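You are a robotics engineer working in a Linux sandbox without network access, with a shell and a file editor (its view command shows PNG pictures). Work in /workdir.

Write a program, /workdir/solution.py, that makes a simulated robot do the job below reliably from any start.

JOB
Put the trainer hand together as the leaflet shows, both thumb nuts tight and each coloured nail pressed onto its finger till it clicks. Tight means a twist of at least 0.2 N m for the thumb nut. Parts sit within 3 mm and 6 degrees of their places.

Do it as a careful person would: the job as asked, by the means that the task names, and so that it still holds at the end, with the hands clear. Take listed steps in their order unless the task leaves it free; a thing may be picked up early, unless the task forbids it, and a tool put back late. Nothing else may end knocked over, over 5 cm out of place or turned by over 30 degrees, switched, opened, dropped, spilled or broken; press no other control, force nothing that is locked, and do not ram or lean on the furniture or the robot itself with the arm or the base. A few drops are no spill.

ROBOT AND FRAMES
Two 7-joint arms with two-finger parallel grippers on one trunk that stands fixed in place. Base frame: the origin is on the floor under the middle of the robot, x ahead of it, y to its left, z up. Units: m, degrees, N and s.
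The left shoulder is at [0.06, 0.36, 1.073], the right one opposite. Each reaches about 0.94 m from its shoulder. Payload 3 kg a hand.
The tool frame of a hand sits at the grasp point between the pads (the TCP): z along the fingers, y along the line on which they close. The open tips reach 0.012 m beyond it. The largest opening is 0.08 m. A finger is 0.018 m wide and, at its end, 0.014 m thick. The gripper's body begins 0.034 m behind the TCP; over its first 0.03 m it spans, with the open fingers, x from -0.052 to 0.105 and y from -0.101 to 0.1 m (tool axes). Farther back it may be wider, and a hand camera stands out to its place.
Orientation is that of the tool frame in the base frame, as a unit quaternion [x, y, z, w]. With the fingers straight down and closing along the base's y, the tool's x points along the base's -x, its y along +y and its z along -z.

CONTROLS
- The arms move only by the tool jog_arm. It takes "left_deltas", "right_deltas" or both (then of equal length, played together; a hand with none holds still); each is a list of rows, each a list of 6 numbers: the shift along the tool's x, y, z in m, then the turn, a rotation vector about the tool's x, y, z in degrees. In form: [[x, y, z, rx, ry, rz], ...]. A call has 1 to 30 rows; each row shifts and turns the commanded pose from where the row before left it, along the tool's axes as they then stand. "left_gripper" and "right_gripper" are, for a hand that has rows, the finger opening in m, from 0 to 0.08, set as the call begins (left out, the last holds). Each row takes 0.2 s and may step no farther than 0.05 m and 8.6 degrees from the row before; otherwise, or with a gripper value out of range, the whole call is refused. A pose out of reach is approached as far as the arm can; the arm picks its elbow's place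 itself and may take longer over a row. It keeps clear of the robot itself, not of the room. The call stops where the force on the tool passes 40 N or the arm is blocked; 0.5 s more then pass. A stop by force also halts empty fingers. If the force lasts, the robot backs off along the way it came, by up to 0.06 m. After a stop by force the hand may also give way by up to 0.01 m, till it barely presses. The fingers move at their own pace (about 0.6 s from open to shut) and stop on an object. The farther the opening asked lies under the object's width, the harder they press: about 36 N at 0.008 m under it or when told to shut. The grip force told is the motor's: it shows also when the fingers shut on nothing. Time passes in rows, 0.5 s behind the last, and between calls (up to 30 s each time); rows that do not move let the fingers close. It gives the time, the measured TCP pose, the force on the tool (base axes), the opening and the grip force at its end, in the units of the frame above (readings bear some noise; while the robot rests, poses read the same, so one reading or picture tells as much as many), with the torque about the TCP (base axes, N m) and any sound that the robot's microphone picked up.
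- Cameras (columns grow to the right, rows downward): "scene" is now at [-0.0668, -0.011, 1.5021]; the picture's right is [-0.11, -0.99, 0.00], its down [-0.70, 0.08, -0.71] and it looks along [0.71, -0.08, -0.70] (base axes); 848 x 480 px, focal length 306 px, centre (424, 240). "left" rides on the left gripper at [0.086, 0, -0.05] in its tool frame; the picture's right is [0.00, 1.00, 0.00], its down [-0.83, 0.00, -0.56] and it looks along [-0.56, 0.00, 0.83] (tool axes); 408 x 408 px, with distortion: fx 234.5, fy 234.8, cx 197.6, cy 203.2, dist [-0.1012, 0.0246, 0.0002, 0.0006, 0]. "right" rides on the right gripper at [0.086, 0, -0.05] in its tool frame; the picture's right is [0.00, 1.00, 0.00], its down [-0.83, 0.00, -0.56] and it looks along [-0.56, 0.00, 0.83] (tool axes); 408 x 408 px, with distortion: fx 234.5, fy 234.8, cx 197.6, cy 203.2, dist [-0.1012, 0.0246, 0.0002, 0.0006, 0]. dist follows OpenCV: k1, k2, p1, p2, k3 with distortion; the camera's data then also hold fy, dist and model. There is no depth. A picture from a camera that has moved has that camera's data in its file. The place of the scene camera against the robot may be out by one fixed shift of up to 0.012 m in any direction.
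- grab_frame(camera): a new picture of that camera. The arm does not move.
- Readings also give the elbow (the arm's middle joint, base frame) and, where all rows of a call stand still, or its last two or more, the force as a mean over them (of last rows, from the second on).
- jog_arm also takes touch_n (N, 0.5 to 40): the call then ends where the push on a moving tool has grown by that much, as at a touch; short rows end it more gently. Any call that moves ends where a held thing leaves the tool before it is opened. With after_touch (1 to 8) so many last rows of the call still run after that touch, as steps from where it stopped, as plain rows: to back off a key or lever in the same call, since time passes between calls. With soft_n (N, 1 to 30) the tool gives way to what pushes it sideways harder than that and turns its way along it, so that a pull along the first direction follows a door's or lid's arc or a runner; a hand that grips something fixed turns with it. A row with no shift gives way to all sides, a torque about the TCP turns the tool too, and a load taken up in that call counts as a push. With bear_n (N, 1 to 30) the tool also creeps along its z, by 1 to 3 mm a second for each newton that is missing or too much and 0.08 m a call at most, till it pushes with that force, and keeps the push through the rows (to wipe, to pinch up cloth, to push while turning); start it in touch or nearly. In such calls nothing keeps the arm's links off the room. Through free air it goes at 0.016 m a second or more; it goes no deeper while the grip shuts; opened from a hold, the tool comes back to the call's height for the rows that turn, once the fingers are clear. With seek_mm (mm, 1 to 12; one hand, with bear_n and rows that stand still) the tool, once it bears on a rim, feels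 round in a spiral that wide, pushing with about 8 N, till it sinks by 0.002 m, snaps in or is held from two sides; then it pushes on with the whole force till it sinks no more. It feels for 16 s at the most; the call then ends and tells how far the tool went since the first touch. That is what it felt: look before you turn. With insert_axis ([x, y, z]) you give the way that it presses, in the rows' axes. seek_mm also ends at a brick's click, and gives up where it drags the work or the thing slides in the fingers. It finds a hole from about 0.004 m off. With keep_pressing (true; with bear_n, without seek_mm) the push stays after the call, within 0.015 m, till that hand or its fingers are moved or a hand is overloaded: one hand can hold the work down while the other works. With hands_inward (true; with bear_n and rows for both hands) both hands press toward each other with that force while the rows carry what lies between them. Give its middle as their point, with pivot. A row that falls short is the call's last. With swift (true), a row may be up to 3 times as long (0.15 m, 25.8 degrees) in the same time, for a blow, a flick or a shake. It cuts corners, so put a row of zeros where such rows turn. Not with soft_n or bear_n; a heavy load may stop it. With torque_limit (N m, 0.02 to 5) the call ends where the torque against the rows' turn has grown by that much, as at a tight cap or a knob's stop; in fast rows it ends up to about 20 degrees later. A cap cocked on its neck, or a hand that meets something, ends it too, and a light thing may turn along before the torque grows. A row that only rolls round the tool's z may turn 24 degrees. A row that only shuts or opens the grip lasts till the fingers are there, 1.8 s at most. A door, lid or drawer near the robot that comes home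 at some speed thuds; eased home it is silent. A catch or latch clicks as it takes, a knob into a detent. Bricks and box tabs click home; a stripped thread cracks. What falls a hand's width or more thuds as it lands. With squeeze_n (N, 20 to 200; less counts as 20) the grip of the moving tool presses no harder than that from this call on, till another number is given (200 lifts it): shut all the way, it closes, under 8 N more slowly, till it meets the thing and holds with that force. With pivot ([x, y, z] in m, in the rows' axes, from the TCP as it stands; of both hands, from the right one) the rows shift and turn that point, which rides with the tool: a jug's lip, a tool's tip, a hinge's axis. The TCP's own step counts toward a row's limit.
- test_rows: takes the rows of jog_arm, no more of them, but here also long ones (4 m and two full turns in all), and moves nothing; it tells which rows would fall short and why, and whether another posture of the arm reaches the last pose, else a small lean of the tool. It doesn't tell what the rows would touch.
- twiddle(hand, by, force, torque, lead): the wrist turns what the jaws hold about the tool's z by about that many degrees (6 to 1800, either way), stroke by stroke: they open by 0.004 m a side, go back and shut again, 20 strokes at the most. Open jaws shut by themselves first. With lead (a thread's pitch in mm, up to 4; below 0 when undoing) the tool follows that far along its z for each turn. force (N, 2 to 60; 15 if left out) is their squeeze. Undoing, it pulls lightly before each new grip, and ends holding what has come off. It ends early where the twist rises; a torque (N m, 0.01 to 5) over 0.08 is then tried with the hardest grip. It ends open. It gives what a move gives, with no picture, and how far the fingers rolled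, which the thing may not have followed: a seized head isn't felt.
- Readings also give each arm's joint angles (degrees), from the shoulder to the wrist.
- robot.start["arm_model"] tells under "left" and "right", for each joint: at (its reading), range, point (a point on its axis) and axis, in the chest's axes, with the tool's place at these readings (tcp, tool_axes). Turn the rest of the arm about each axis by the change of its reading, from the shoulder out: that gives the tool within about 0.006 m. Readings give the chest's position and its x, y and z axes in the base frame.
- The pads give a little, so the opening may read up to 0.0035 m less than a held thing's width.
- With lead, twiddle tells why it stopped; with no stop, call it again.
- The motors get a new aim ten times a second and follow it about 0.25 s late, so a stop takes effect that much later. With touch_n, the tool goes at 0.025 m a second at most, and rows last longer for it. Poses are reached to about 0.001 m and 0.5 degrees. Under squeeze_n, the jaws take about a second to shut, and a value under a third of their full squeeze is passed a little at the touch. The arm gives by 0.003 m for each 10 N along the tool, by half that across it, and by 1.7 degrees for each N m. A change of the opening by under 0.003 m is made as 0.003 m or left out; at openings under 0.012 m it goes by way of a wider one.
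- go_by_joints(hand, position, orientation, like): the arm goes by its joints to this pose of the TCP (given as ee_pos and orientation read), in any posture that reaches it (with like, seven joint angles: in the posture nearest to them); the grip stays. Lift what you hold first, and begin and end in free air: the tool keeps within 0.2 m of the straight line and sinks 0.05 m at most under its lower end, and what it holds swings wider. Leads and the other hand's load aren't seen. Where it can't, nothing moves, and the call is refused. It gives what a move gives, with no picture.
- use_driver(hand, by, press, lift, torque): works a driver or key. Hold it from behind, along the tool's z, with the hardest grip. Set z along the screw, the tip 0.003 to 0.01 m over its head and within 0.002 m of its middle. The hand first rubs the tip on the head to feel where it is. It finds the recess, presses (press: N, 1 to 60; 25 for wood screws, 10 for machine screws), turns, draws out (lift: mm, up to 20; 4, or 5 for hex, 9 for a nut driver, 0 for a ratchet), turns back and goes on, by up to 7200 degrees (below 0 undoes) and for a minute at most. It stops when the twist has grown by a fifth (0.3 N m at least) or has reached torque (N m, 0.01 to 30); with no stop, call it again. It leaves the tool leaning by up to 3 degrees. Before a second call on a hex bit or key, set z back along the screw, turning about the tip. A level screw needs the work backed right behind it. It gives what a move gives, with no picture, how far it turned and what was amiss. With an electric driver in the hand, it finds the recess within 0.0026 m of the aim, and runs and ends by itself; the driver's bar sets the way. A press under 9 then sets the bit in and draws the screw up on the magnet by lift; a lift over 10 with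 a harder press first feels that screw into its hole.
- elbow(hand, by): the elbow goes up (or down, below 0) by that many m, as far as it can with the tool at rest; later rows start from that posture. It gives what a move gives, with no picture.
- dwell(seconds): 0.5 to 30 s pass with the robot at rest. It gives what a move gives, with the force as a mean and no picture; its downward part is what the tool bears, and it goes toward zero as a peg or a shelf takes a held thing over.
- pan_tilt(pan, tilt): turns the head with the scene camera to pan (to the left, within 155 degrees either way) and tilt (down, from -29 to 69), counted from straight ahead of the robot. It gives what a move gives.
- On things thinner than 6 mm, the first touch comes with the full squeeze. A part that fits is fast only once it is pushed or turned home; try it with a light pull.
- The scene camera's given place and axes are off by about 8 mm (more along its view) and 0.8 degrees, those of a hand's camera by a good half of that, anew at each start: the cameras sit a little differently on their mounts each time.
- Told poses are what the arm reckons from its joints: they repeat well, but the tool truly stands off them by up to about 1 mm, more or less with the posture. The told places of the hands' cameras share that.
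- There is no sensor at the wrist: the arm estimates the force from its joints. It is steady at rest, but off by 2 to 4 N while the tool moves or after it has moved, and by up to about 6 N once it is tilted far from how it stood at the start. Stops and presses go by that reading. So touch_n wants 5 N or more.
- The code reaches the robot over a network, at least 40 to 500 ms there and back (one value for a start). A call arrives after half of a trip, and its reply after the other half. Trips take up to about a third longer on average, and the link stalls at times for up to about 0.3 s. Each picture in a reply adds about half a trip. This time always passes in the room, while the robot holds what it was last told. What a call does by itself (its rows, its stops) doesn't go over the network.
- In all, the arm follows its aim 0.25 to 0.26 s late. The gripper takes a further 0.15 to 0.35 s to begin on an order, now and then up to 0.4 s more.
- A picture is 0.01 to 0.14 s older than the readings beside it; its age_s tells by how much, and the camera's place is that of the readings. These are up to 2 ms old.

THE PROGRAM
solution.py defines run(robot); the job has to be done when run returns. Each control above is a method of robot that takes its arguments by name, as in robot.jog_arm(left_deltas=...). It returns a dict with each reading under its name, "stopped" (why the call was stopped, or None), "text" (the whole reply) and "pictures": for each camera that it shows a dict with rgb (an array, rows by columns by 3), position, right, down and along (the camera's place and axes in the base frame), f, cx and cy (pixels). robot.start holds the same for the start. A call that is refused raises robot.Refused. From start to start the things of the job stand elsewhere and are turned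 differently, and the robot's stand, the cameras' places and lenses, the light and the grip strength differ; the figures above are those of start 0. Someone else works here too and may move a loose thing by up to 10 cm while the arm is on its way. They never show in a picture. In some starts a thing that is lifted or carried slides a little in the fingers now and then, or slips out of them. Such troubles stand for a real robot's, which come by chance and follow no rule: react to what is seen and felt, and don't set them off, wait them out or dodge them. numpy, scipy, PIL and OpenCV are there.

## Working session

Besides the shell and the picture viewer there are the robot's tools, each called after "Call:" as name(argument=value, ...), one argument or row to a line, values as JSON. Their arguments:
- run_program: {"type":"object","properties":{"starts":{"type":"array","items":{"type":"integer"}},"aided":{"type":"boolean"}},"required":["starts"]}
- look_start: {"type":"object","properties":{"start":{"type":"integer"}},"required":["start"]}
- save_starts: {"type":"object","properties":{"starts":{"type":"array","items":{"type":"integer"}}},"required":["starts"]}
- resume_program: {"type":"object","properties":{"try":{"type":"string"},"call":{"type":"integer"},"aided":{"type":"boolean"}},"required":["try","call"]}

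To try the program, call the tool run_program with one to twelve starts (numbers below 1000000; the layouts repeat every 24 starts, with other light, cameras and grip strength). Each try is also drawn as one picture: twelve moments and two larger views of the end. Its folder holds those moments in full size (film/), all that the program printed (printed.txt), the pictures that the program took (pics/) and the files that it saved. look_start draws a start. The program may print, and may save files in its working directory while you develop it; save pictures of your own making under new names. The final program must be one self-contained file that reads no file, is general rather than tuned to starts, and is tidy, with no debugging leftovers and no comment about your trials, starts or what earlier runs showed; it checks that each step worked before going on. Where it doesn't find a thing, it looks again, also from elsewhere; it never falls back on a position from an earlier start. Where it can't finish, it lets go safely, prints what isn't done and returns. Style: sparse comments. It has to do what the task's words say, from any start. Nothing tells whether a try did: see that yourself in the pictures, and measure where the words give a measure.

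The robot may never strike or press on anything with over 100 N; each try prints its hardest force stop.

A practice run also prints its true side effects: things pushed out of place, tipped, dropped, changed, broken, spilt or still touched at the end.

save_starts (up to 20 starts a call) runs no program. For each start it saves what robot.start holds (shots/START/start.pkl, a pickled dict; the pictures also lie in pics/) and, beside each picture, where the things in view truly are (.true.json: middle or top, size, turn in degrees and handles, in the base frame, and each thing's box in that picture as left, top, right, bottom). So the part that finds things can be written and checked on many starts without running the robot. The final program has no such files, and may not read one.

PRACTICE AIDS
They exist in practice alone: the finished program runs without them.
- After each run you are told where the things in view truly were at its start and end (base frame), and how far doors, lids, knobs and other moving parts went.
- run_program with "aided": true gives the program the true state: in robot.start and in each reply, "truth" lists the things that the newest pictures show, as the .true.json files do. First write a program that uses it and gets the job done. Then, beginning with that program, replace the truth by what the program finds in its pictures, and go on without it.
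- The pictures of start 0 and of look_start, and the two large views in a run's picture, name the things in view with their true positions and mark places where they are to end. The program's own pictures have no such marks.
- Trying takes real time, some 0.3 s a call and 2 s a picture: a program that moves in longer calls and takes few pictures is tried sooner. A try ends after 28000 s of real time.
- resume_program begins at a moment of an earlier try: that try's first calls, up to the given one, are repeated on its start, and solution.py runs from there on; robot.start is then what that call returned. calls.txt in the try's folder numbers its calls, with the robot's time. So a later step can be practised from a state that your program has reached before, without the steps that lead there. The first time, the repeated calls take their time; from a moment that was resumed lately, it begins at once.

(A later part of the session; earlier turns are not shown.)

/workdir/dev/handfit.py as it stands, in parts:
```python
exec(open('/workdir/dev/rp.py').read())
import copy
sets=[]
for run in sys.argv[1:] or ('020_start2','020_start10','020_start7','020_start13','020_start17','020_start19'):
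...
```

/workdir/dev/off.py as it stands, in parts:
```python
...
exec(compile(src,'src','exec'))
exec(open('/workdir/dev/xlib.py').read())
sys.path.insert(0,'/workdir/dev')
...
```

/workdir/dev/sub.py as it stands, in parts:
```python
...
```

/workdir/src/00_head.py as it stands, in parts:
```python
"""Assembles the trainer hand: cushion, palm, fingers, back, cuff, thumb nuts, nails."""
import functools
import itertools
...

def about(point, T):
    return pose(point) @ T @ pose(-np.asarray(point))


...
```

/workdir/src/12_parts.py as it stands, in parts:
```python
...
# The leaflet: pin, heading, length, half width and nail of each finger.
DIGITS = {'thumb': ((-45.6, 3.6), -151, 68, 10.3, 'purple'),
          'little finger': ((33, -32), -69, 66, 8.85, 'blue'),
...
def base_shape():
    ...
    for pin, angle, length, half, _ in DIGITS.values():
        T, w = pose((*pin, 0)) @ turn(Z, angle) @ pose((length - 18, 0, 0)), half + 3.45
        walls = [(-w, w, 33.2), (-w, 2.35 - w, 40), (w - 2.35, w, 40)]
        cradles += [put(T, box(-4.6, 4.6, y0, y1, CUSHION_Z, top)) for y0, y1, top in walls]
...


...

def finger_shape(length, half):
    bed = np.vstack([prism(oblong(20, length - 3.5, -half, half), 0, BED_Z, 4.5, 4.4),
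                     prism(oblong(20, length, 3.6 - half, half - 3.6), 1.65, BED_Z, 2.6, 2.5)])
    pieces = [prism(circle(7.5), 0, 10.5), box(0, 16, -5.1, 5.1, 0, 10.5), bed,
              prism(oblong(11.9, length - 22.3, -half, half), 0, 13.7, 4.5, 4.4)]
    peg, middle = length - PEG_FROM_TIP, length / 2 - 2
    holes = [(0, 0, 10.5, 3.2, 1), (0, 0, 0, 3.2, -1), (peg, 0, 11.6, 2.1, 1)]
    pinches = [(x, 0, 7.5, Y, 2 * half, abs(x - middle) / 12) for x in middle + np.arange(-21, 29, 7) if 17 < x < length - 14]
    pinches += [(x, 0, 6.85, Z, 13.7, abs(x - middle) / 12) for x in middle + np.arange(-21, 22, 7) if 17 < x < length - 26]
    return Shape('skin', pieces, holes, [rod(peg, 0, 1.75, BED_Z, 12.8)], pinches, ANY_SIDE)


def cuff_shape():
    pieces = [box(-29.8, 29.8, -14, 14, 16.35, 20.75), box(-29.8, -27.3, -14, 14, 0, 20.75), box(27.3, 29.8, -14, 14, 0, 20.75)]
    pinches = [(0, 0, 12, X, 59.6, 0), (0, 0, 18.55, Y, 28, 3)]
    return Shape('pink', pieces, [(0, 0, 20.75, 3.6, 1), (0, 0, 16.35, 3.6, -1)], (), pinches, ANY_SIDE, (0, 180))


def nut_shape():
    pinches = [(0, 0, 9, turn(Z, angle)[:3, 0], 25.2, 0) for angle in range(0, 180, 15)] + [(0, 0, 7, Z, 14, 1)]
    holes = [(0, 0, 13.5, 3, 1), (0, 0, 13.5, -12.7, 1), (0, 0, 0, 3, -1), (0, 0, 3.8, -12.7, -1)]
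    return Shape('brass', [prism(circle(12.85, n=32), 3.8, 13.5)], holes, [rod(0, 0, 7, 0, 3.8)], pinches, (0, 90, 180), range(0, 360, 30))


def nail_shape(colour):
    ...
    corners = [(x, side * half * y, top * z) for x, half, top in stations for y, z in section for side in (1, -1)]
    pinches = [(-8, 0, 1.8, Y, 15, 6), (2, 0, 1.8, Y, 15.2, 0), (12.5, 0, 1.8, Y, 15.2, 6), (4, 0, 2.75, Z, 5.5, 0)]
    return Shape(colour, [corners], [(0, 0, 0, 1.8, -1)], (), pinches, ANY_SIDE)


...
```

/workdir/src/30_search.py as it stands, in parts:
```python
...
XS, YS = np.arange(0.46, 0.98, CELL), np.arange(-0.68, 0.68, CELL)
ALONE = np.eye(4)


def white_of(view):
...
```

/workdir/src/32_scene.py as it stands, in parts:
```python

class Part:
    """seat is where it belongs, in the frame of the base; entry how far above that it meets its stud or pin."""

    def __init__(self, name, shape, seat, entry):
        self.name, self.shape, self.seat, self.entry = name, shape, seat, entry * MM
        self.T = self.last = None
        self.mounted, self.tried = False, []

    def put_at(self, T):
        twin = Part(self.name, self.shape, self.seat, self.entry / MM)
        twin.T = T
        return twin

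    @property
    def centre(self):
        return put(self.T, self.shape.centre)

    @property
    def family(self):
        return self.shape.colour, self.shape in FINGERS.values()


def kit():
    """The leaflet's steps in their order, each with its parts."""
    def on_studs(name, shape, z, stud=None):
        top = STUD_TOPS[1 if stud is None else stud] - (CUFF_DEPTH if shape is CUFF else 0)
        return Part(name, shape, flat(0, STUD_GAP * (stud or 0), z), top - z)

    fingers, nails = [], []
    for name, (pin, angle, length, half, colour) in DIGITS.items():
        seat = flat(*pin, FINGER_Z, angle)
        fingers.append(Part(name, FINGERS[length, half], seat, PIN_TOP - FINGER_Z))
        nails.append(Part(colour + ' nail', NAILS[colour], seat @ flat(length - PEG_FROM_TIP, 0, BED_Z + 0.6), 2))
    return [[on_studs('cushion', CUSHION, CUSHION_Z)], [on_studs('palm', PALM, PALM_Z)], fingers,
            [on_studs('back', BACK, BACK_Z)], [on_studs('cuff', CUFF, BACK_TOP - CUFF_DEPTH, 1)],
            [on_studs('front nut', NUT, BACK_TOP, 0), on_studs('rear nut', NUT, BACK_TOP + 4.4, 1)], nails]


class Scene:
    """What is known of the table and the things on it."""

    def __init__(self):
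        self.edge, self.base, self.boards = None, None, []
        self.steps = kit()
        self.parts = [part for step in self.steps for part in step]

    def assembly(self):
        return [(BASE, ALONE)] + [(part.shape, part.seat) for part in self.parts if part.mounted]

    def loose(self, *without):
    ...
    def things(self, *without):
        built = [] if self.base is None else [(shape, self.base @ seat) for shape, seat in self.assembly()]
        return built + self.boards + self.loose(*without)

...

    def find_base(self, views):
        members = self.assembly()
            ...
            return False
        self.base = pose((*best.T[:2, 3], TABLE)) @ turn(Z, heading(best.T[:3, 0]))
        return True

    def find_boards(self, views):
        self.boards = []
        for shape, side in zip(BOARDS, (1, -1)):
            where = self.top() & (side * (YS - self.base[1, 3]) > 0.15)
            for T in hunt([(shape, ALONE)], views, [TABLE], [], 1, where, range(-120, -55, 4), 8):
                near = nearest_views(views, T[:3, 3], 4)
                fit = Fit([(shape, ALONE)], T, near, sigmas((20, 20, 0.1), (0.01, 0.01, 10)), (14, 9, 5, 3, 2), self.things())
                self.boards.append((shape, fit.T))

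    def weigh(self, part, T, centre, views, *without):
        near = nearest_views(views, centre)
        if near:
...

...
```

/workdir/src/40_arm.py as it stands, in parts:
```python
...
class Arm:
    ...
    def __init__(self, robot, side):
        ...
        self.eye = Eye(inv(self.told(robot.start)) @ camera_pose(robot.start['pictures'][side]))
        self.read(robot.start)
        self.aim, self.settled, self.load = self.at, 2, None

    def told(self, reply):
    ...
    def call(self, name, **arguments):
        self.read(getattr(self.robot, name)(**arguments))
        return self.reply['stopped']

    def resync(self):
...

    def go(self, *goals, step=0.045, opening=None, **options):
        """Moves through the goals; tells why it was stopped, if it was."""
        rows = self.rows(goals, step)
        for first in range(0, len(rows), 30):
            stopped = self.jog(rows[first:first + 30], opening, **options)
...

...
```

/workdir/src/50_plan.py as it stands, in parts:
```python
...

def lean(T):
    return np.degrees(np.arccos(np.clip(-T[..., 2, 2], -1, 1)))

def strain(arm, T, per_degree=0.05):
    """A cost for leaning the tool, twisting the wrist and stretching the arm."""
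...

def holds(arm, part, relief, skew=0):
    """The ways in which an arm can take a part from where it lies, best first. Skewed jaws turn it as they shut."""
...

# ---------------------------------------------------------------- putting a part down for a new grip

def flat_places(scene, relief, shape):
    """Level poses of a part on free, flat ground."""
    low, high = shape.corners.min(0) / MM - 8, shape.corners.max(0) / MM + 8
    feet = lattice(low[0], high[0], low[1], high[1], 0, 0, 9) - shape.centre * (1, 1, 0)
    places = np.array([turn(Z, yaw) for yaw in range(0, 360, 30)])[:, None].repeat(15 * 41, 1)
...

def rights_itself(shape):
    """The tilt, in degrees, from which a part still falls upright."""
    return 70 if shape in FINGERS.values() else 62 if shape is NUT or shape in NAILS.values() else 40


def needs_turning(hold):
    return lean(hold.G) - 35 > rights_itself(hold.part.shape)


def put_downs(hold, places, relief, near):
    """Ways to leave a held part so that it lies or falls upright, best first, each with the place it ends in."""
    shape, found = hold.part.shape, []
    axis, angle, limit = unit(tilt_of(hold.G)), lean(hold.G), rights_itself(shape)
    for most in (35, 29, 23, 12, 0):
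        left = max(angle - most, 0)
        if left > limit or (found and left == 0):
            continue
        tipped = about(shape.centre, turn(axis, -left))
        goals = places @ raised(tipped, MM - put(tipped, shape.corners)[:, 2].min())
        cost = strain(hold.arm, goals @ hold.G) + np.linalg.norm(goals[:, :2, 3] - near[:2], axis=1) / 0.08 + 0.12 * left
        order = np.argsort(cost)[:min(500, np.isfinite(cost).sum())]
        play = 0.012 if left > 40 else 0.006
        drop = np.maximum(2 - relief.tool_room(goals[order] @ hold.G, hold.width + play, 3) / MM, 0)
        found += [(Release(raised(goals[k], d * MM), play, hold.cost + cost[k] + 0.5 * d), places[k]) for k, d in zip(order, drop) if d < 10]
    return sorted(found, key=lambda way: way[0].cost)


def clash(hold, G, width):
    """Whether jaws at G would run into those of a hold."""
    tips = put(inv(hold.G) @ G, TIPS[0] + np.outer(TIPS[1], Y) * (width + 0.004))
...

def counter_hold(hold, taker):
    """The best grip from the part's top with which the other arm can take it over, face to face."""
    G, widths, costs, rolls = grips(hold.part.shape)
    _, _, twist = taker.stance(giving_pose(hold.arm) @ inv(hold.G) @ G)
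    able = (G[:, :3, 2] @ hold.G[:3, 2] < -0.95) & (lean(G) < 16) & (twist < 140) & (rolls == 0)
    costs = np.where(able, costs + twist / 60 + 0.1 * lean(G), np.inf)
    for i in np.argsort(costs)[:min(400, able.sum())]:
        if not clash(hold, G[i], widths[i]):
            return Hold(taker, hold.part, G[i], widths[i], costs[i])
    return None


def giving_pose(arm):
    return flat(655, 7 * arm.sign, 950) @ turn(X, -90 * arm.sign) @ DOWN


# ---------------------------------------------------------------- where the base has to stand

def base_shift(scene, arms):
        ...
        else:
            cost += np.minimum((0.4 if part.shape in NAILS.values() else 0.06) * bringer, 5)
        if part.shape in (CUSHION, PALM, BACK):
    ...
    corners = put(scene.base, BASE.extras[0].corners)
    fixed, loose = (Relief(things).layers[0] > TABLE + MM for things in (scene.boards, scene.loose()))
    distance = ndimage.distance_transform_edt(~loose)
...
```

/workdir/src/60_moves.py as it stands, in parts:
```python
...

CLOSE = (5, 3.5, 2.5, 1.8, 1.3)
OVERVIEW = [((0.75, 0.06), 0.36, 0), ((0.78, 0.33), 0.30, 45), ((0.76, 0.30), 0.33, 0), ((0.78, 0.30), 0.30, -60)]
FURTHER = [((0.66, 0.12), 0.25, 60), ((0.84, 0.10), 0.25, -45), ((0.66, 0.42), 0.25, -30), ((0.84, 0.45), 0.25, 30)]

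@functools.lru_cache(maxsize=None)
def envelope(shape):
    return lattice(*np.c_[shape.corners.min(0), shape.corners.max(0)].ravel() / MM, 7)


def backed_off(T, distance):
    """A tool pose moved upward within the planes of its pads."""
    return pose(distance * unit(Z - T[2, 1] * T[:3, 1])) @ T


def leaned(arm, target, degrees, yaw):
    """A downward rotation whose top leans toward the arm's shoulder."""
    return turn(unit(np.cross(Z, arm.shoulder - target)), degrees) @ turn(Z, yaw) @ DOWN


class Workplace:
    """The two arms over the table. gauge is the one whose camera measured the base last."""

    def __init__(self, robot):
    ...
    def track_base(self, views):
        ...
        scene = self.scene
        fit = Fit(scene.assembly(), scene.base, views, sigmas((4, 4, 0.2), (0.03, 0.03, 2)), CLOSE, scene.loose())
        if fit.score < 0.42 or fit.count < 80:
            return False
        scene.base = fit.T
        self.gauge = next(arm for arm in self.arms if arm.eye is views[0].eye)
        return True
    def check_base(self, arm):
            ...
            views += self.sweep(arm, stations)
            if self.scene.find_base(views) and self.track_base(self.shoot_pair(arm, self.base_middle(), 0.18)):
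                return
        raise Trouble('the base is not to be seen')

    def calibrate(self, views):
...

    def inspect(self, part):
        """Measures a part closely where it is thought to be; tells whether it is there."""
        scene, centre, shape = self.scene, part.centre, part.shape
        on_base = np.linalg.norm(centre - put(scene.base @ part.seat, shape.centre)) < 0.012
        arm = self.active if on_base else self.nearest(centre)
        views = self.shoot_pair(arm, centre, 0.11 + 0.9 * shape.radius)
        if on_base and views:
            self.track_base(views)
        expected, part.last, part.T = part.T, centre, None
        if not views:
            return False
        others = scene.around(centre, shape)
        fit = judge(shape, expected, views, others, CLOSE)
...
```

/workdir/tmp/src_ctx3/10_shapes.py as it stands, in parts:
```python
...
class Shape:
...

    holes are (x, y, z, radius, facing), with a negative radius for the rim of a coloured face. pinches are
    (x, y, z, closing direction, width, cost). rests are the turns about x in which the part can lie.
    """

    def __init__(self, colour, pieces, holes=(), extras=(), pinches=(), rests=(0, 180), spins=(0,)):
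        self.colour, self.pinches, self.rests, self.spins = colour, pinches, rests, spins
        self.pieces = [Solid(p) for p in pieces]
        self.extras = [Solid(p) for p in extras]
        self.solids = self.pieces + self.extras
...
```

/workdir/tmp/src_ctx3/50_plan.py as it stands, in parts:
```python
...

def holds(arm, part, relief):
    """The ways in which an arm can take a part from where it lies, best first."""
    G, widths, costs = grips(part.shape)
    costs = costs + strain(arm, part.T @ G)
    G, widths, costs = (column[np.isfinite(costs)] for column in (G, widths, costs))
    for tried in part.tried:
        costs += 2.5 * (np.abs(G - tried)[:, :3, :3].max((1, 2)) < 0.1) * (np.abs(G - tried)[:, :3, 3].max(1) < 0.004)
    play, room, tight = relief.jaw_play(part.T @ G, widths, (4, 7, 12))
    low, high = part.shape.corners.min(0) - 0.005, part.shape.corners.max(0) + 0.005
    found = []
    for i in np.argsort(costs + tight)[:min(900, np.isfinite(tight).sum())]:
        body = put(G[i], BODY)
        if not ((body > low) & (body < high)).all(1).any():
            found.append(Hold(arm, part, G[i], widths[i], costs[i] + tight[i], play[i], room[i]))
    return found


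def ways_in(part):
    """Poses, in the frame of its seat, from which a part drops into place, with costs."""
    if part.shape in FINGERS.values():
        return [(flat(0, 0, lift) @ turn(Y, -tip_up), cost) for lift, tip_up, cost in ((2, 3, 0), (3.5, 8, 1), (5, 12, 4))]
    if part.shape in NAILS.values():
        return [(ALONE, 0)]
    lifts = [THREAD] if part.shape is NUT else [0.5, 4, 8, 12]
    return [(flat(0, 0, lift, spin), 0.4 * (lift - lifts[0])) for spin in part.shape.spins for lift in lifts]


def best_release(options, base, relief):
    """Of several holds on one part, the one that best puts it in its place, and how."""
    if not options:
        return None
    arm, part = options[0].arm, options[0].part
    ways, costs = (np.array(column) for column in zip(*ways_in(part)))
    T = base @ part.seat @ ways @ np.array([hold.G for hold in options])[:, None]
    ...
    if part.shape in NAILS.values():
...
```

```bash
cd /workdir && cp -r src tmp/src_ctx5 && cat > tmp/ed1.py <<'EOF'
import sys; sys.path.insert(0,'/workdir/dev')
from sub import *
f='src/10_shapes.py'
sub(f,'''    holes are (x, y, z, radius, facing), with a negative radius for the rim of a coloured face. pinches are
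    (x, y, z, closing direction, width, cost). rests are the turns about x in which the part can lie.
    """

    def __init__(self, colour, pieces, holes=(), extras=(), pinches=(), rests=(0, 180), spins=(0,)):
        self.colour, self.pinches, self.rests, self.spins = colour, pinches, rests, spins
''','''    holes are (x, y, z, radius, facing), with a negative radius for the rim of a coloured face. pinches are
    (x, y, z, closing direction, width, cost); rough ones only serve to move the part. rests are the turns
    about x in which it can lie, spins those about z that leave it the same.
    """

    def __init__(self, colour, pieces, holes=(), extras=(), pinches=(), rough=(), rests=(0, 180), spins=(0,)):
        self.colour, self.pinches, self.rough, self.rests, self.spins = colour, list(pinches), list(rough), rests, spins
''')
f='src/12_parts.py'
s=open(f).read().replace('10.3, \'purple\'','10.2, \'purple\'').replace('8.85','8.75'); open(f,'w').write(s)
sub(f,'half + 3.45','half + 3.55')
sub(f,'(-w, w, 33.2), (-w, 2.35 - w, 40), (w - 2.35, w, 40)','(-w, w, 33.7), (-w, 2.35 - w, 40.5), (w - 2.35, w, 40.5)')
block(f,'def finger_shape','def cuff_shape','''def finger_shape(length, half):
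    bed = np.vstack([prism(oblong(20, length - 3.5, -half, half), 0, BED_Z, 4.5, 4.4),
                     prism(oblong(20, length, 3.5 - half, half - 3.5), 2.4, BED_Z, 2.6, 2.5)])
    pieces = [prism(circle(7.5), 0, 10.5), box(0, 16, -5.1, 5.1, 0, 10.5), bed,
              prism(oblong(11.7, length - 22, -half, half), -0.2, 14.1, 4.5, 4.4)]
    peg, middle = length - PEG_FROM_TIP, length / 2 - 2
    holes = [(0, 0, 10.5, 3.2, 1), (0, 0, 0, 3.2, -1), (peg, 0, 11.6, 2.1, 1)]
    stations = [(x, abs(x - middle) / 12) for x in middle + np.arange(-28, 29, 7) if 17 < x < length - 14]
    thick = [(x, cost) for x, cost in stations if x < length - 26]
    pinches = [(x, 0, 7.5, Y, 2 * half, cost) for x, cost in stations] + [(x, 0, 9.6, Y, 2 * half, cost + 3) for x, cost in thick]
    rough = [(x, 0, 7, Z, 14.3, cost) for x, cost in thick]
    rough += [(x, 0, 7, turn(X, angle)[:3, 1], 1.64 * half + 4.8, cost + 4) for x, cost in thick[::2] for angle in (35, -35)]
    return Shape('skin', pieces, holes, [rod(peg, 0, 1.75, BED_Z, 12.8)], pinches, rough, ANY_SIDE)


''')
sub(f,'(), pinches, ANY_SIDE, (0, 180))','(), pinches, [(0, 0, 10.4, Z, 20.75, 8)], ANY_SIDE, (0, 180))')
sub(f,"(), pinches, [(0, 0, 10.4, Z, 20.75, 8)], ANY_SIDE, (0, 180))","(), pinches, (), ANY_SIDE, (0, 180))")
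sub(f," for angle in range(0, 180, 15)] + [(0, 0, 7, Z, 14, 1)]"," for angle in range(0, 180, 15)]")
sub(f,"""    return Shape('brass', [prism(circle(12.85, n=32), 3.8, 13.5)], holes, [rod(0, 0, 7, 0, 3.8)], pinches, (0, 90, 180), range(0, 360, 30))""",
"""    return Shape('brass', [prism(circle(12.85, n=32), 3.8, 13.5)], holes, [rod(0, 0, 7, 0, 3.8)], pinches,
                 [(0, 0, 7, Z, 14, 1)], (0, 90, 180), range(0, 360, 30))""")
sub(f,""", (12.5, 0, 1.8, Y, 15.2, 6), (4, 0, 2.75, Z, 5.5, 0)]
    return Shape(colour, [corners], [(0, 0, 0, 1.8, -1)], (), pinches, ANY_SIDE)""",""", (12.5, 0, 1.8, Y, 15.2, 6)]
    rough = [(4, 0, 2.75, Z, 5.5, 0), (4.85, 0, 1.8, X, 30.3, 6)]
    return Shape(colour, [corners], [(0, 0, 0, 1.8, -1)], (), pinches, rough, ANY_SIDE)""")

f='src/32_scene.py'
block(f,'class Part:','class Scene:','''class Part:
    """drawn is its place by the leaflet and placed where it came to sit, both in the frame of the base.

    entry is how far above its place it meets its stud or pin, host the part that carries that pin.
    T is its pose while it is loose, last where it was when that got lost, fast whether it is screwed or clicked on.
    """

    def __init__(self, name, shape, drawn, entry=0, host=None):
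        self.name, self.shape, self.drawn, self.entry, self.host = name, shape, drawn, entry * MM, host
        self.placed, self.T, self.last = drawn, None, None
        self.mounted, self.fast, self.tried = False, False, []
        self.is_finger, self.is_nail = shape in FINGERS.values(), shape in NAILS.values()

    def put_at(self, T):
        twin = copy.copy(self)
        twin.T, twin.tried = T, []
        return twin

    @property
    def seat(self):
        """Where it has to go as its host sits."""
        if self.host is None:
            return self.drawn
        T = self.host.placed @ inv(self.host.drawn) @ self.drawn
        return T if self.is_nail else pose(T[:3, 3], self.drawn[:3, :3])

    @property
    def centre(self):
        return put(self.T, self.shape.centre)

    @property
    def family(self):
        return self.shape.colour, self.is_finger


def kit():
    """The leaflet's steps in their order, each with its parts."""
    def on_studs(name, shape, z, stud=None):
        top = STUD_TOPS[1 if stud is None else stud] - (CUFF_DEPTH if shape is CUFF else 0)
        return Part(name, shape, flat(0, STUD_GAP * (stud or 0), z), top - z)

    palm, fingers, nails = on_studs('palm', PALM, PALM_Z), [], []
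    for name, (pin, angle, length, half, colour) in DIGITS.items():
        finger = Part(name, FINGERS[length, half], flat(*pin, FINGER_Z, angle), PIN_TOP - FINGER_Z, palm)
        nails.append(Part(colour + ' nail', NAILS[colour], finger.drawn @ flat(length - PEG_FROM_TIP, 0, BED_Z + 0.6), 2, finger))
        fingers.append(finger)
    return [[on_studs('cushion', CUSHION, CUSHION_Z)], [palm], fingers,
            [on_studs('back', BACK, BACK_Z)], [on_studs('cuff', CUFF, BACK_TOP - CUFF_DEPTH, 1)],
            [on_studs('front nut', NUT, BACK_TOP, 0), on_studs('rear nut', NUT, BACK_TOP + 4.4, 1)], nails]


''')
sub(f,"None, None, []\n        self.steps","None, None, {}\n        self.steps")
sub(f,"""        return [(BASE, ALONE)] + [(part.shape, part.seat) for part in self.parts if part.mounted]
""","""        return [(BASE, ALONE)] + [(part.shape, part.placed) for part in self.parts if part.mounted]
""")
sub(f,"return built + self.boards + self.loose(*without)","return built + list(self.boards.items()) + self.loose(*without)")
sub(f,"""    def find_base(self, views):""","""    def fit_base(self, views, sigma, others):
        members = [(shape, T) for shape, T in self.assembly() if shape in (BASE, CUSHION, PALM, BACK)]
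        small = [(shape, self.base @ T) for shape, T in self.assembly()[1:] if shape not in (CUSHION, PALM, BACK)]
        return Fit(members, self.base, views, sigma, CLOSE, small + others)

    def find_base(self, views):""")
sub(f,"self.base = pose((*best.T[:2, 3], TABLE)) @ turn(Z, heading(best.T[:3, 0]))","self.base = levelled(best.T, TABLE)")
block(f,"    def find_boards","    def weigh",'''    def find_boards(self, views):
        for shape, side in zip(BOARDS, (1, -1)):
            where = self.top() & (side * (YS - self.base[1, 3]) > 0.15)
            for T in hunt([(shape, ALONE)], views, [TABLE], [], 1, where, range(-120, -55, 4), 8):
                near = nearest_views(views, T[:3, 3], 4)
                others = [thing for thing in self.things() if thing[0] not in BOARDS]
                fit = Fit([(shape, ALONE)], T, near, sigmas((20, 20, 0.1), (0.01, 0.01, 10)), (14, 9, 5, 3, 2), others)
                if fit.score > 0.3 or shape not in self.boards:
                    self.boards[shape] = fit.T

''')
f='src/00_head.py'
sub(f,'import functools','import copy\nimport functools')
sub(f,'def about(point','''def levelled(T, z):
    return pose((*T[:2, 3], z)) @ turn(Z, heading(T[:3, 0]))


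def about(point''')
sub('src/30_search.py',"ALONE = np.eye(4)\n","ALONE = np.eye(4)\nCLOSE = (5, 3.5, 2.5, 1.8, 1.3)  # mm within which edges are sought, round by round\n")
sub('src/60_moves.py',"CLOSE = (5, 3.5, 2.5, 1.8, 1.3)\n","")
EOF
python3 tmp/ed1.py && sed -i 's/68,10\.3/68,10.2/g; s/,8\.85\]/,8.75]/g' dev/trace.py dev/off.py dev/xlib.py && grep -n "8\.85\|10\.3\b" dev/{trace,off,xlib,t10,t11,only,rp,hist}.py | head; cat dev/xlib.py | head -60; cat dev/only.py
```

```text
import pickle
from PIL import Image
ORIG={'trainer hand base':(12.5,31,-37),'hand cushion':(0,-18.7,-4.8),'trainer palm':(5.7,-17.1,-11),'trainer hand back':(5.7,-17.1,-5.5),'wrist cuff':(0,0,-10.4),'thumb nut':(0,0,-7)}
for n,L in (('trainer thumb',68),('trainer medium finger',82),('trainer long finger',96),('trainer short finger',66)): ORIG[n]=(-(L-7.5)/2,0,-7.4)
for c in NAILS: ORIG[c+' trainer nail']=(-4.7,0,-2.8)
def true_pose(t):
    extra=-90 if ('finger' in t['name'] or t['name']=='trainer thumb' or 'nail' in t['name']) else 0
    return pose(t['centre'])@turn(Z,t['yaw']+extra)@flat(*ORIG[t['name']])
class Lab:
    def __init__(s,robot):
        if len(robot.start.get('pictures',{}))<3:
            am=robot.start.get('arm_model') or {h:{'point':[[.06,y,0]]} for h,y in (('left',.36),('right',-.36))}; st=robot.dwell(seconds=1); st['pictures']={h:robot.grab_frame(camera=h)['pictures'][h] for h in ('left','right')}; st['arm_model']=am; robot.start=st
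        s.r=robot; s.L=Arm(robot,'left'); s.R=Arm(robot,'right'); s.truth=list(robot.start.get('truth') or [])
    def see(s,cam='scene',name=None):
        r=s.r.grab_frame(camera=cam); s.truth=r['truth']
        if name:
            p=r['pictures'][cam]; Image.fromarray(p['rgb']).save(f'snap_{name}.png'); pickle.dump((p,r['truth']),open(f'snap_{name}.pkl','wb'))
        return r['truth']
    def get(s,name,k=0):
        t=[t for t in s.truth if t['name']==name]
        return true_pose(t[k]) if len(t)>k else None
    def tell(s,*names):
        for t in s.truth:
            if any(n in t['name'] for n in names): print('   true',t['name'],t['centre'],t['yaw'],t['tilt'],t['foot_top_z'])
def grip(x,y,z,yaw,pitch=0):
    return flat(x,y,z,yaw)@DOWN@turn(Y,-pitch)
def say(a,tag,ref=None):
    d='' if ref is None else np.round((a.at[:3,3]-ref[:3,3])/MM,1)
    t=a.reply['text']; snd=[l for l in t.split('\n') if 'sound' in l or 'heard' in l]
    print(tag,d,'F',a.force,'gap',a.gap,'t',a.reply['time_s'],(a.reply['stopped'] or '')[-150:],snd)
def pick(a,P,G,op,lift=.07):
    T=P@G; print("" if a.reaches(T) else "FAR",end="")
    a.go(raised(a.aim,max(0,.87-a.aim[2,3])),raised(T,.09),opening=op); a.go(raised(T,.01),T,step=.025); a.set_jaws(0); say(a,'shut',T)
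    s=a.go(raised(T,lift),step=.025)
    if s: say(a,'lift')
def seek(a,n=8,mm=5):
    a.jog([[0.]*6]*2,bear_n=n,seek_mm=mm,insert_axis=[float(v) for v in a.aim[:3,:3].T@-Z]); print('   seek',a.reply.get(f'the {a.side} tool went since the first touch'),a.reply['stopped'])
def setdown(a,goal,G,top,op,dz=0):
    H=lambda z: raised(goal,z*MM)@G
    print("" if a.reaches(H(0)) else "FAR",end="")
    s=a.go(raised(a.aim,max(0,.845-a.aim[2,3])),raised(H(0),.845-H(0)[2,3]),H(top+3),step=.03)
    if s: say(a,'carry')
    s=a.go(H(dz),step=.005,touch_n=7); say(a,'down',H(0))
    if s and a.at[2,3]-H(0)[2,3]>.003+dz*MM: seek(a); say(a,'after seek',H(0)); a.go(raised(a.aim,.001))
    a.set_jaws(op); a.go(raised(a.aim,.06))
def brief(a):
    print('     ',{k:v for k,v in a.reply.items() if not k.startswith(('left','right','chest','head','text','pictures','truth','time','stopped in'))})
_asm=Job.assemble
def _short(j):
    j.scene.steps=j.scene.steps[:2]; _asm(j)
Job.assemble=_short
```

```bash
cd /workdir && cat > tmp/ed2.py <<'EOF'
import sys; sys.path.insert(0,'/workdir/dev')
from sub import *
f='src/50_plan.py'
block(f,'@functools.lru_cache(maxsize=None)\ndef grips','def lean(T)','''@functools.lru_cache(maxsize=None)
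def grips(shape):
    """Every way to pinch a shape: the tool's poses in its frame, the widths, the costs, and which hold it square."""
    pitches = np.array([turn(Y, pitch) for pitch in np.arange(0, 360, 7.5)])[:, None]
    poses, rows = [], []
    for (k, (*point, closing, width, cost)), sign, roll in itertools.product(
            enumerate(shape.pinches + shape.rough), (1, -1), (0, 8, -8, 16, -16)):
        ahead, skew = X if closing[2] else -Z, abs(np.sin(np.radians(roll))) * width / 2
        frame = pose(np.array(point) * MM, np.c_[np.cross(sign * closing, ahead), sign * closing, ahead])
        sinks = np.array([turn(X, roll) @ pose((0, 0, (skew - sink) * MM)) for sink in SINKS])
        poses.append((frame @ pitches @ sinks).reshape(-1, 4, 4))
        square = k < len(shape.pinches) and (roll == 0 or shape in NAILS.values())
        rows += [((width + 0.05 * abs(roll)) * MM, cost + 0.35 * abs(roll) + c, square) for c in SINKS.values()] * len(pitches)
    widths, costs, square = np.array(rows).T
    return np.vstack(poses), widths, costs, square > 0


''')
block(f,'def holds(arm','# ---------------------------------------------------------------- putting a part down','''def holds(arm, part, relief):
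    """The ways in which an arm can take a part from where it lies, best first."""
    G, widths, costs, square = grips(part.shape)
    T = part.T @ G
    costs = costs + strain(arm, T)
    G, T, widths, costs, square = (column[np.isfinite(costs)] for column in (G, T, widths, costs, square))
    for tried in part.tried:
        costs += 2.5 * (np.abs(G - tried)[:, :3, :3].max((1, 2)) < 0.1) * (np.abs(G - tried)[:, :3, 3].max(1) < 0.004)
    play, room, tight = relief.jaw_play(T, widths, (4, 7, 12))
    low, high = part.shape.corners.min(0) - 0.005, part.shape.corners.max(0) + 0.005
    found = []
    for i in np.argsort(costs + tight)[:min(1500, np.isfinite(tight).sum())]:
        body = put(G[i], BODY)
        if not ((body > low) & (body < high)).all(1).any():
            found.append(Hold(arm, part, G[i], widths[i], costs[i] + tight[i], square[i], T[i], widths[i] + play[i], room[i]))
    return found


def ways_in(part):
    """Poses, in the frame of its seat, from which a part drops into place, with costs."""
    if part.is_finger:
        return [(flat(0, 0, lift) @ turn(Y, -tip_up), cost) for lift, tip_up, cost in ((2, 3, 0), (3.5, 8, 1), (5, 12, 4))]
    if part.is_nail:
        return [(ALONE, 0)]
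    lifts = [THREAD] if part.shape is NUT else [0.5, 4, 8, 12, 16, 20]
    return [(flat(0, 0, lift, spin), 0.4 * (lift - lifts[0])) for spin in part.shape.spins for lift in lifts]


def best_release(options, base, relief):
    """Of several holds on one part, the one that best puts it in its place, and how."""
    options = [hold for hold in options if hold.square]
    if not options:
        return None
    arm, part, G = options[0].arm, options[0].part, np.array([hold.G for hold in options])[:, None]
    ways, costs = (np.array(column) for column in zip(*ways_in(part)))
    T = base @ part.seat @ ways @ G
    total = np.array([hold.cost for hold in options])[:, None] + costs
    total += strain(arm, T, 0.3 if part.is_nail or part.shape is NUT else 0.05)
    if part.is_nail:
        total[lean(T) > 17] = np.inf
    if part.is_finger:
        total += 1.5 * (G[..., 0, 0] > 0)  # the camera would not see the eye
    able, play = np.isfinite(total), np.zeros(total.shape)
    widths = np.array([hold.width for hold in options])[np.nonzero(able)[0]]
    play[able], _, tight = relief.jaw_play(T[able], widths, (3, 6))
    total[able] += tight
    i, k = np.unravel_index(total.argmin(), total.shape)
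    return (options[i], Release(part.seat @ ways[k], play[i, k], total[i, k])) if np.isfinite(total[i, k]) else None


''')
sub(f,'''def flat_places(scene, relief, shape):
    """Level poses of a part on free, flat ground."""
    low, high = shape.corners.min(0) / MM - 8, shape.corners.max(0) / MM + 8
''','''def flat_places(scene, relief, shape, margin=8):
    """Level poses of a part on flat ground that is free for some mm around."""
    low, high = shape.corners.min(0) / MM - margin, shape.corners.max(0) / MM + margin
''')
block(f,'def rights_itself','def clash','''def rights_itself(shape):
    """The tilt, in degrees, from which a part still falls upright."""
    return 62 if shape is NUT else 55 if shape in NAILS.values() else 50 if shape in FINGERS.values() else 40


def needs_turning(hold):
    return lean(hold.G) > 120


def put_downs(hold, places, relief, near, upright):
    """Ways to leave a held part, upright or else as it is held, best first, each with the pose it ends in."""
    shape, found = hold.part.shape, []
    axis, angle = unit(tilt_of(hold.G) + 1e-6 * X), lean(hold.G)
    tilts = {max(angle - most, 0) for most in (35, 29, 23, 12, 0)} if upright else {90 * round(angle / 90), angle}
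    for tilt in sorted(tilts):
        if upright and tilt > rights_itself(shape):
            continue
        tipped = about(shape.centre, turn(axis, -tilt))
        goals = places @ raised(tipped, MM - put(tipped, shape.corners)[:, 2].min())
        cost = strain(hold.arm, goals @ hold.G) + np.linalg.norm(goals[:, :2, 3] - near[:2], axis=1) / 0.08 + 0.12 * tilt * upright
        order = np.argsort(cost)[:min(500, np.isfinite(cost).sum())]
        play = 0.012 if tilt > 40 else 0.006
        drop = np.maximum(2 - relief.tool_room(goals[order] @ hold.G, hold.width + play, 3) / MM, 0)
        found += [(Release(raised(goals[k], d * MM), play, hold.cost + cost[k] + 0.5 * d), (places if upright else goals)[k])
                  for k, d in zip(order, drop) if d < 10]
    return sorted(found, key=lambda way: way[0].cost)


''')
block(f,'def counter_hold','def giving_pose','''def counter_hold(hold, taker):
    """The best grip from the part's top with which the other arm can take it over, face to face."""
    G, widths, costs, square = grips(hold.part.shape)
    able = square & (G[:, :3, 2] @ hold.G[:3, 2] < -0.95) & (lean(G) < 16)
    G, widths, costs = G[able], widths[able], costs[able]
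    twist = taker.stance(giving_pose(hold.arm) @ inv(hold.G) @ G)[2]
    costs = costs + twist / 60 + 0.1 * lean(G)
    for i in np.argsort(costs):
        if twist[i] < 140 and not clash(hold, G[i], widths[i]):
            return Hold(taker, hold.part, G[i], widths[i], costs[i])
    return None


''')
sub(f,'''# ---------------------------------------------------------------- where the base has to stand
''','''# ---------------------------------------------------------------- moving a part with shut jaws

@dataclass
class Nudge:
    """The shut tool sets out from start and moves by shift; the part is then expected at result."""
    arm: Arm
    start: np.ndarray
    shift: np.ndarray
    result: np.ndarray
    cost: float


def is_clear(scene, relief, part, shift):
    """Whether a part can slide that far."""
    points = put(part.T, part.shape.corners)
    way = points + np.linspace(0, 1, 9)[:, None, None] * shift
    room = (points[:, 2] - relief.under(way, 1)).min(1)
    return room.min() > min(room[0], 0) - 0.0015 and (way[-1, :, 0] > np.polyval(scene.edge, way[-1, :, 1]) + 0.012).all()


def wipe(arms, part, shift, result, relief):
    """The best way to stand the shut jaws on top of a part and draw it along."""
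    corners = put(part.T, part.shape.points)
    top = corners[corners[:, 2] > corners[:, 2].max() - 0.004]
    point = np.r_[(top[:, :2].min(0) + top[:, :2].max(0)) / 2, top[:, 2].max()]
    best = None
    for arm in arms:
        T = np.array([leaned(arm, point, tilt, yaw) for tilt in range(0, 41, 8) for yaw in range(0, 360, 15)])
        tips = TIPS[0] @ T[:, :3, :3].transpose(0, 2, 1)
        lowest = (tips[..., 2] < tips[..., 2].min(1, keepdims=True) + MM)[..., None]
        T[:, :3, 3] = point - (tips * lowest).sum(1) / lowest.sum(1)
        room = np.min([relief.tool_room(pose(t * shift) @ T, 0) for t in (0, 0.5, 1)], 0)
        cost = np.where(room > 0.0015, strain(arm, T, 0.15) + strain(arm, pose(shift) @ T) + np.maximum(5 - room / MM, 0), np.inf)
        if cost.min() < (best.cost if best else np.inf):
            best = Nudge(arm, T[cost.argmin()], shift, result, cost.min())
    return best


def roll_over(scene, arms, part, relief):
    """A nudge that tips a part from its side onto its underside."""
    up, centre = part.T[:3, 2], part.centre
    if abs(up[2]) > 0.4 or 90 not in part.shape.rests:
        return None
    ahead = unit(-up * (1, 1, 0))
    if not is_clear(scene, relief, part, 0.017 * ahead):
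        return None
    result = pose(0.013 * ahead) @ about(centre, turn(np.cross(Z, ahead), 90)) @ part.T
    return wipe(arms, part, 0.018 * ahead, result, relief)


def draw_clear(scene, arms, part, relief):
    """A nudge that slides a part to where the jaws can get at it."""
    for distance in (0.012, 0.025, 0.05):
        found = []
        for angle in range(0, 360, 45):
            shift = distance * turn(Z, heading(part.T[:3, 0]) + angle)[:3, 0]
            result = pose(shift) @ part.T
            nudge = is_clear(scene, relief, part, shift) and wipe(arms, part, shift, result, relief)
            options = nudge and holds(nudge.arm, part.put_at(result), relief)
            if options:
                found.append((nudge.cost + options[0].cost, nudge))
        if found:
            return min(found, key=lambda pair: pair[0])[1]
    return None


# ---------------------------------------------------------------- where the base has to stand
''')
sub(f,"(0.4 if part.shape in NAILS.values() else 0.06)","(0.4 if part.is_nail else 0.06)")
sub(f,"for things in (scene.boards, scene.loose())","for things in (scene.boards.items(), scene.loose())")
sub(f,'''def strain(arm''','''def leaned(arm, target, degrees, yaw):
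    """A downward rotation whose top leans toward the arm's shoulder."""
    return turn(unit(np.cross(Z, arm.shoulder - target)), degrees) @ turn(Z, yaw) @ DOWN


def strain(arm''')

f='src/60_moves.py'
block(f,'def leaned','class Workplace','')
sub(f,'''        fit = Fit(scene.assembly(), scene.base, views, sigmas((4, 4, 0.2), (0.03, 0.03, 2)), CLOSE, scene.loose())
        if fit.score < 0.42 or fit.count < 80:
            return False
        scene.base = fit.T
''','''        fit = scene.fit_base(views, sigmas((4, 4, 0.2), (0.03, 0.03, 2)), scene.loose())
        if fit.score < 0.42 or fit.count < 80:
            return False
        scene.base = levelled(fit.T, TABLE)
''')
sub(f,'''    def inspect(self, part):
        """Measures a part closely where it is thought to be; tells whether it is there."""
        scene, centre, shape = self.scene, part.centre, part.shape
        on_base = np.linalg.norm(centre - put(scene.base @ part.seat, shape.centre)) < 0.012
        arm = self.active if on_base else self.nearest(centre)
        views = self.shoot_pair(arm, centre, 0.11 + 0.9 * shape.radius)
        if on_base and views:
            self.track_base(views)
        expected, part.last, part.T = part.T, centre, None
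        if not views:
            return False
''','''    def inspect(self, part, arm=None):
        """Measures a part closely where it is thought to be; tells whether it is there."""
        scene, centre, shape = self.scene, part.centre, part.shape
        on_base = np.linalg.norm(centre - put(scene.base @ part.seat, shape.centre)) < 0.012
        arm = arm or (self.active if on_base else self.nearest(centre))
        views = self.shoot_pair(arm, centre, 0.11 + 0.9 * shape.radius)
        if on_base and views and not self.track_base(views):
            known = scene.base
            self.check_base(arm)
            if apart(known, scene.base)[0] > 0.005:
                part.T = scene.base @ inv(known) @ part.T
                return self.inspect(part, arm)
        expected, part.last, part.T = part.T, centre, None
        if not views:
            return False
''')
sub(f,'''                scene.find_base(views)
                self.gauge = None
''','''                scene.find_base(views)
                scene.find_boards(views)
                self.gauge = None
''')

f='src/40_arm.py'
sub(f,"        self.read(robot.start)\n        self.aim, self.settled, self.load = self.at, 2, None\n","        self.clicks = 0\n        self.read(robot.start)\n        self.aim, self.settled, self.load = self.at, 2, None\n")
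sub(f,"        self.read(getattr(self.robot, name)(**arguments))\n","        self.read(getattr(self.robot, name)(**arguments))\n        self.clicks += 'snap' in str(self.reply.get('heard'))\n")
sub(f,'''    def go(self, *goals, step=0.045, opening=None, **options):
        """Moves through the goals; tells why it was stopped, if it was."""
        rows = self.rows(goals, step)
''','''    def go(self, *goals, step=0.045, opening=None, rest=0, **options):
        """Moves through the goals and rests for some rows; tells why it was stopped, if it was."""
        rows = self.rows(goals, step) + [STILL] * rest
''')
EOF
python3 tmp/ed2.py && echo ok
```

```text
ok
```

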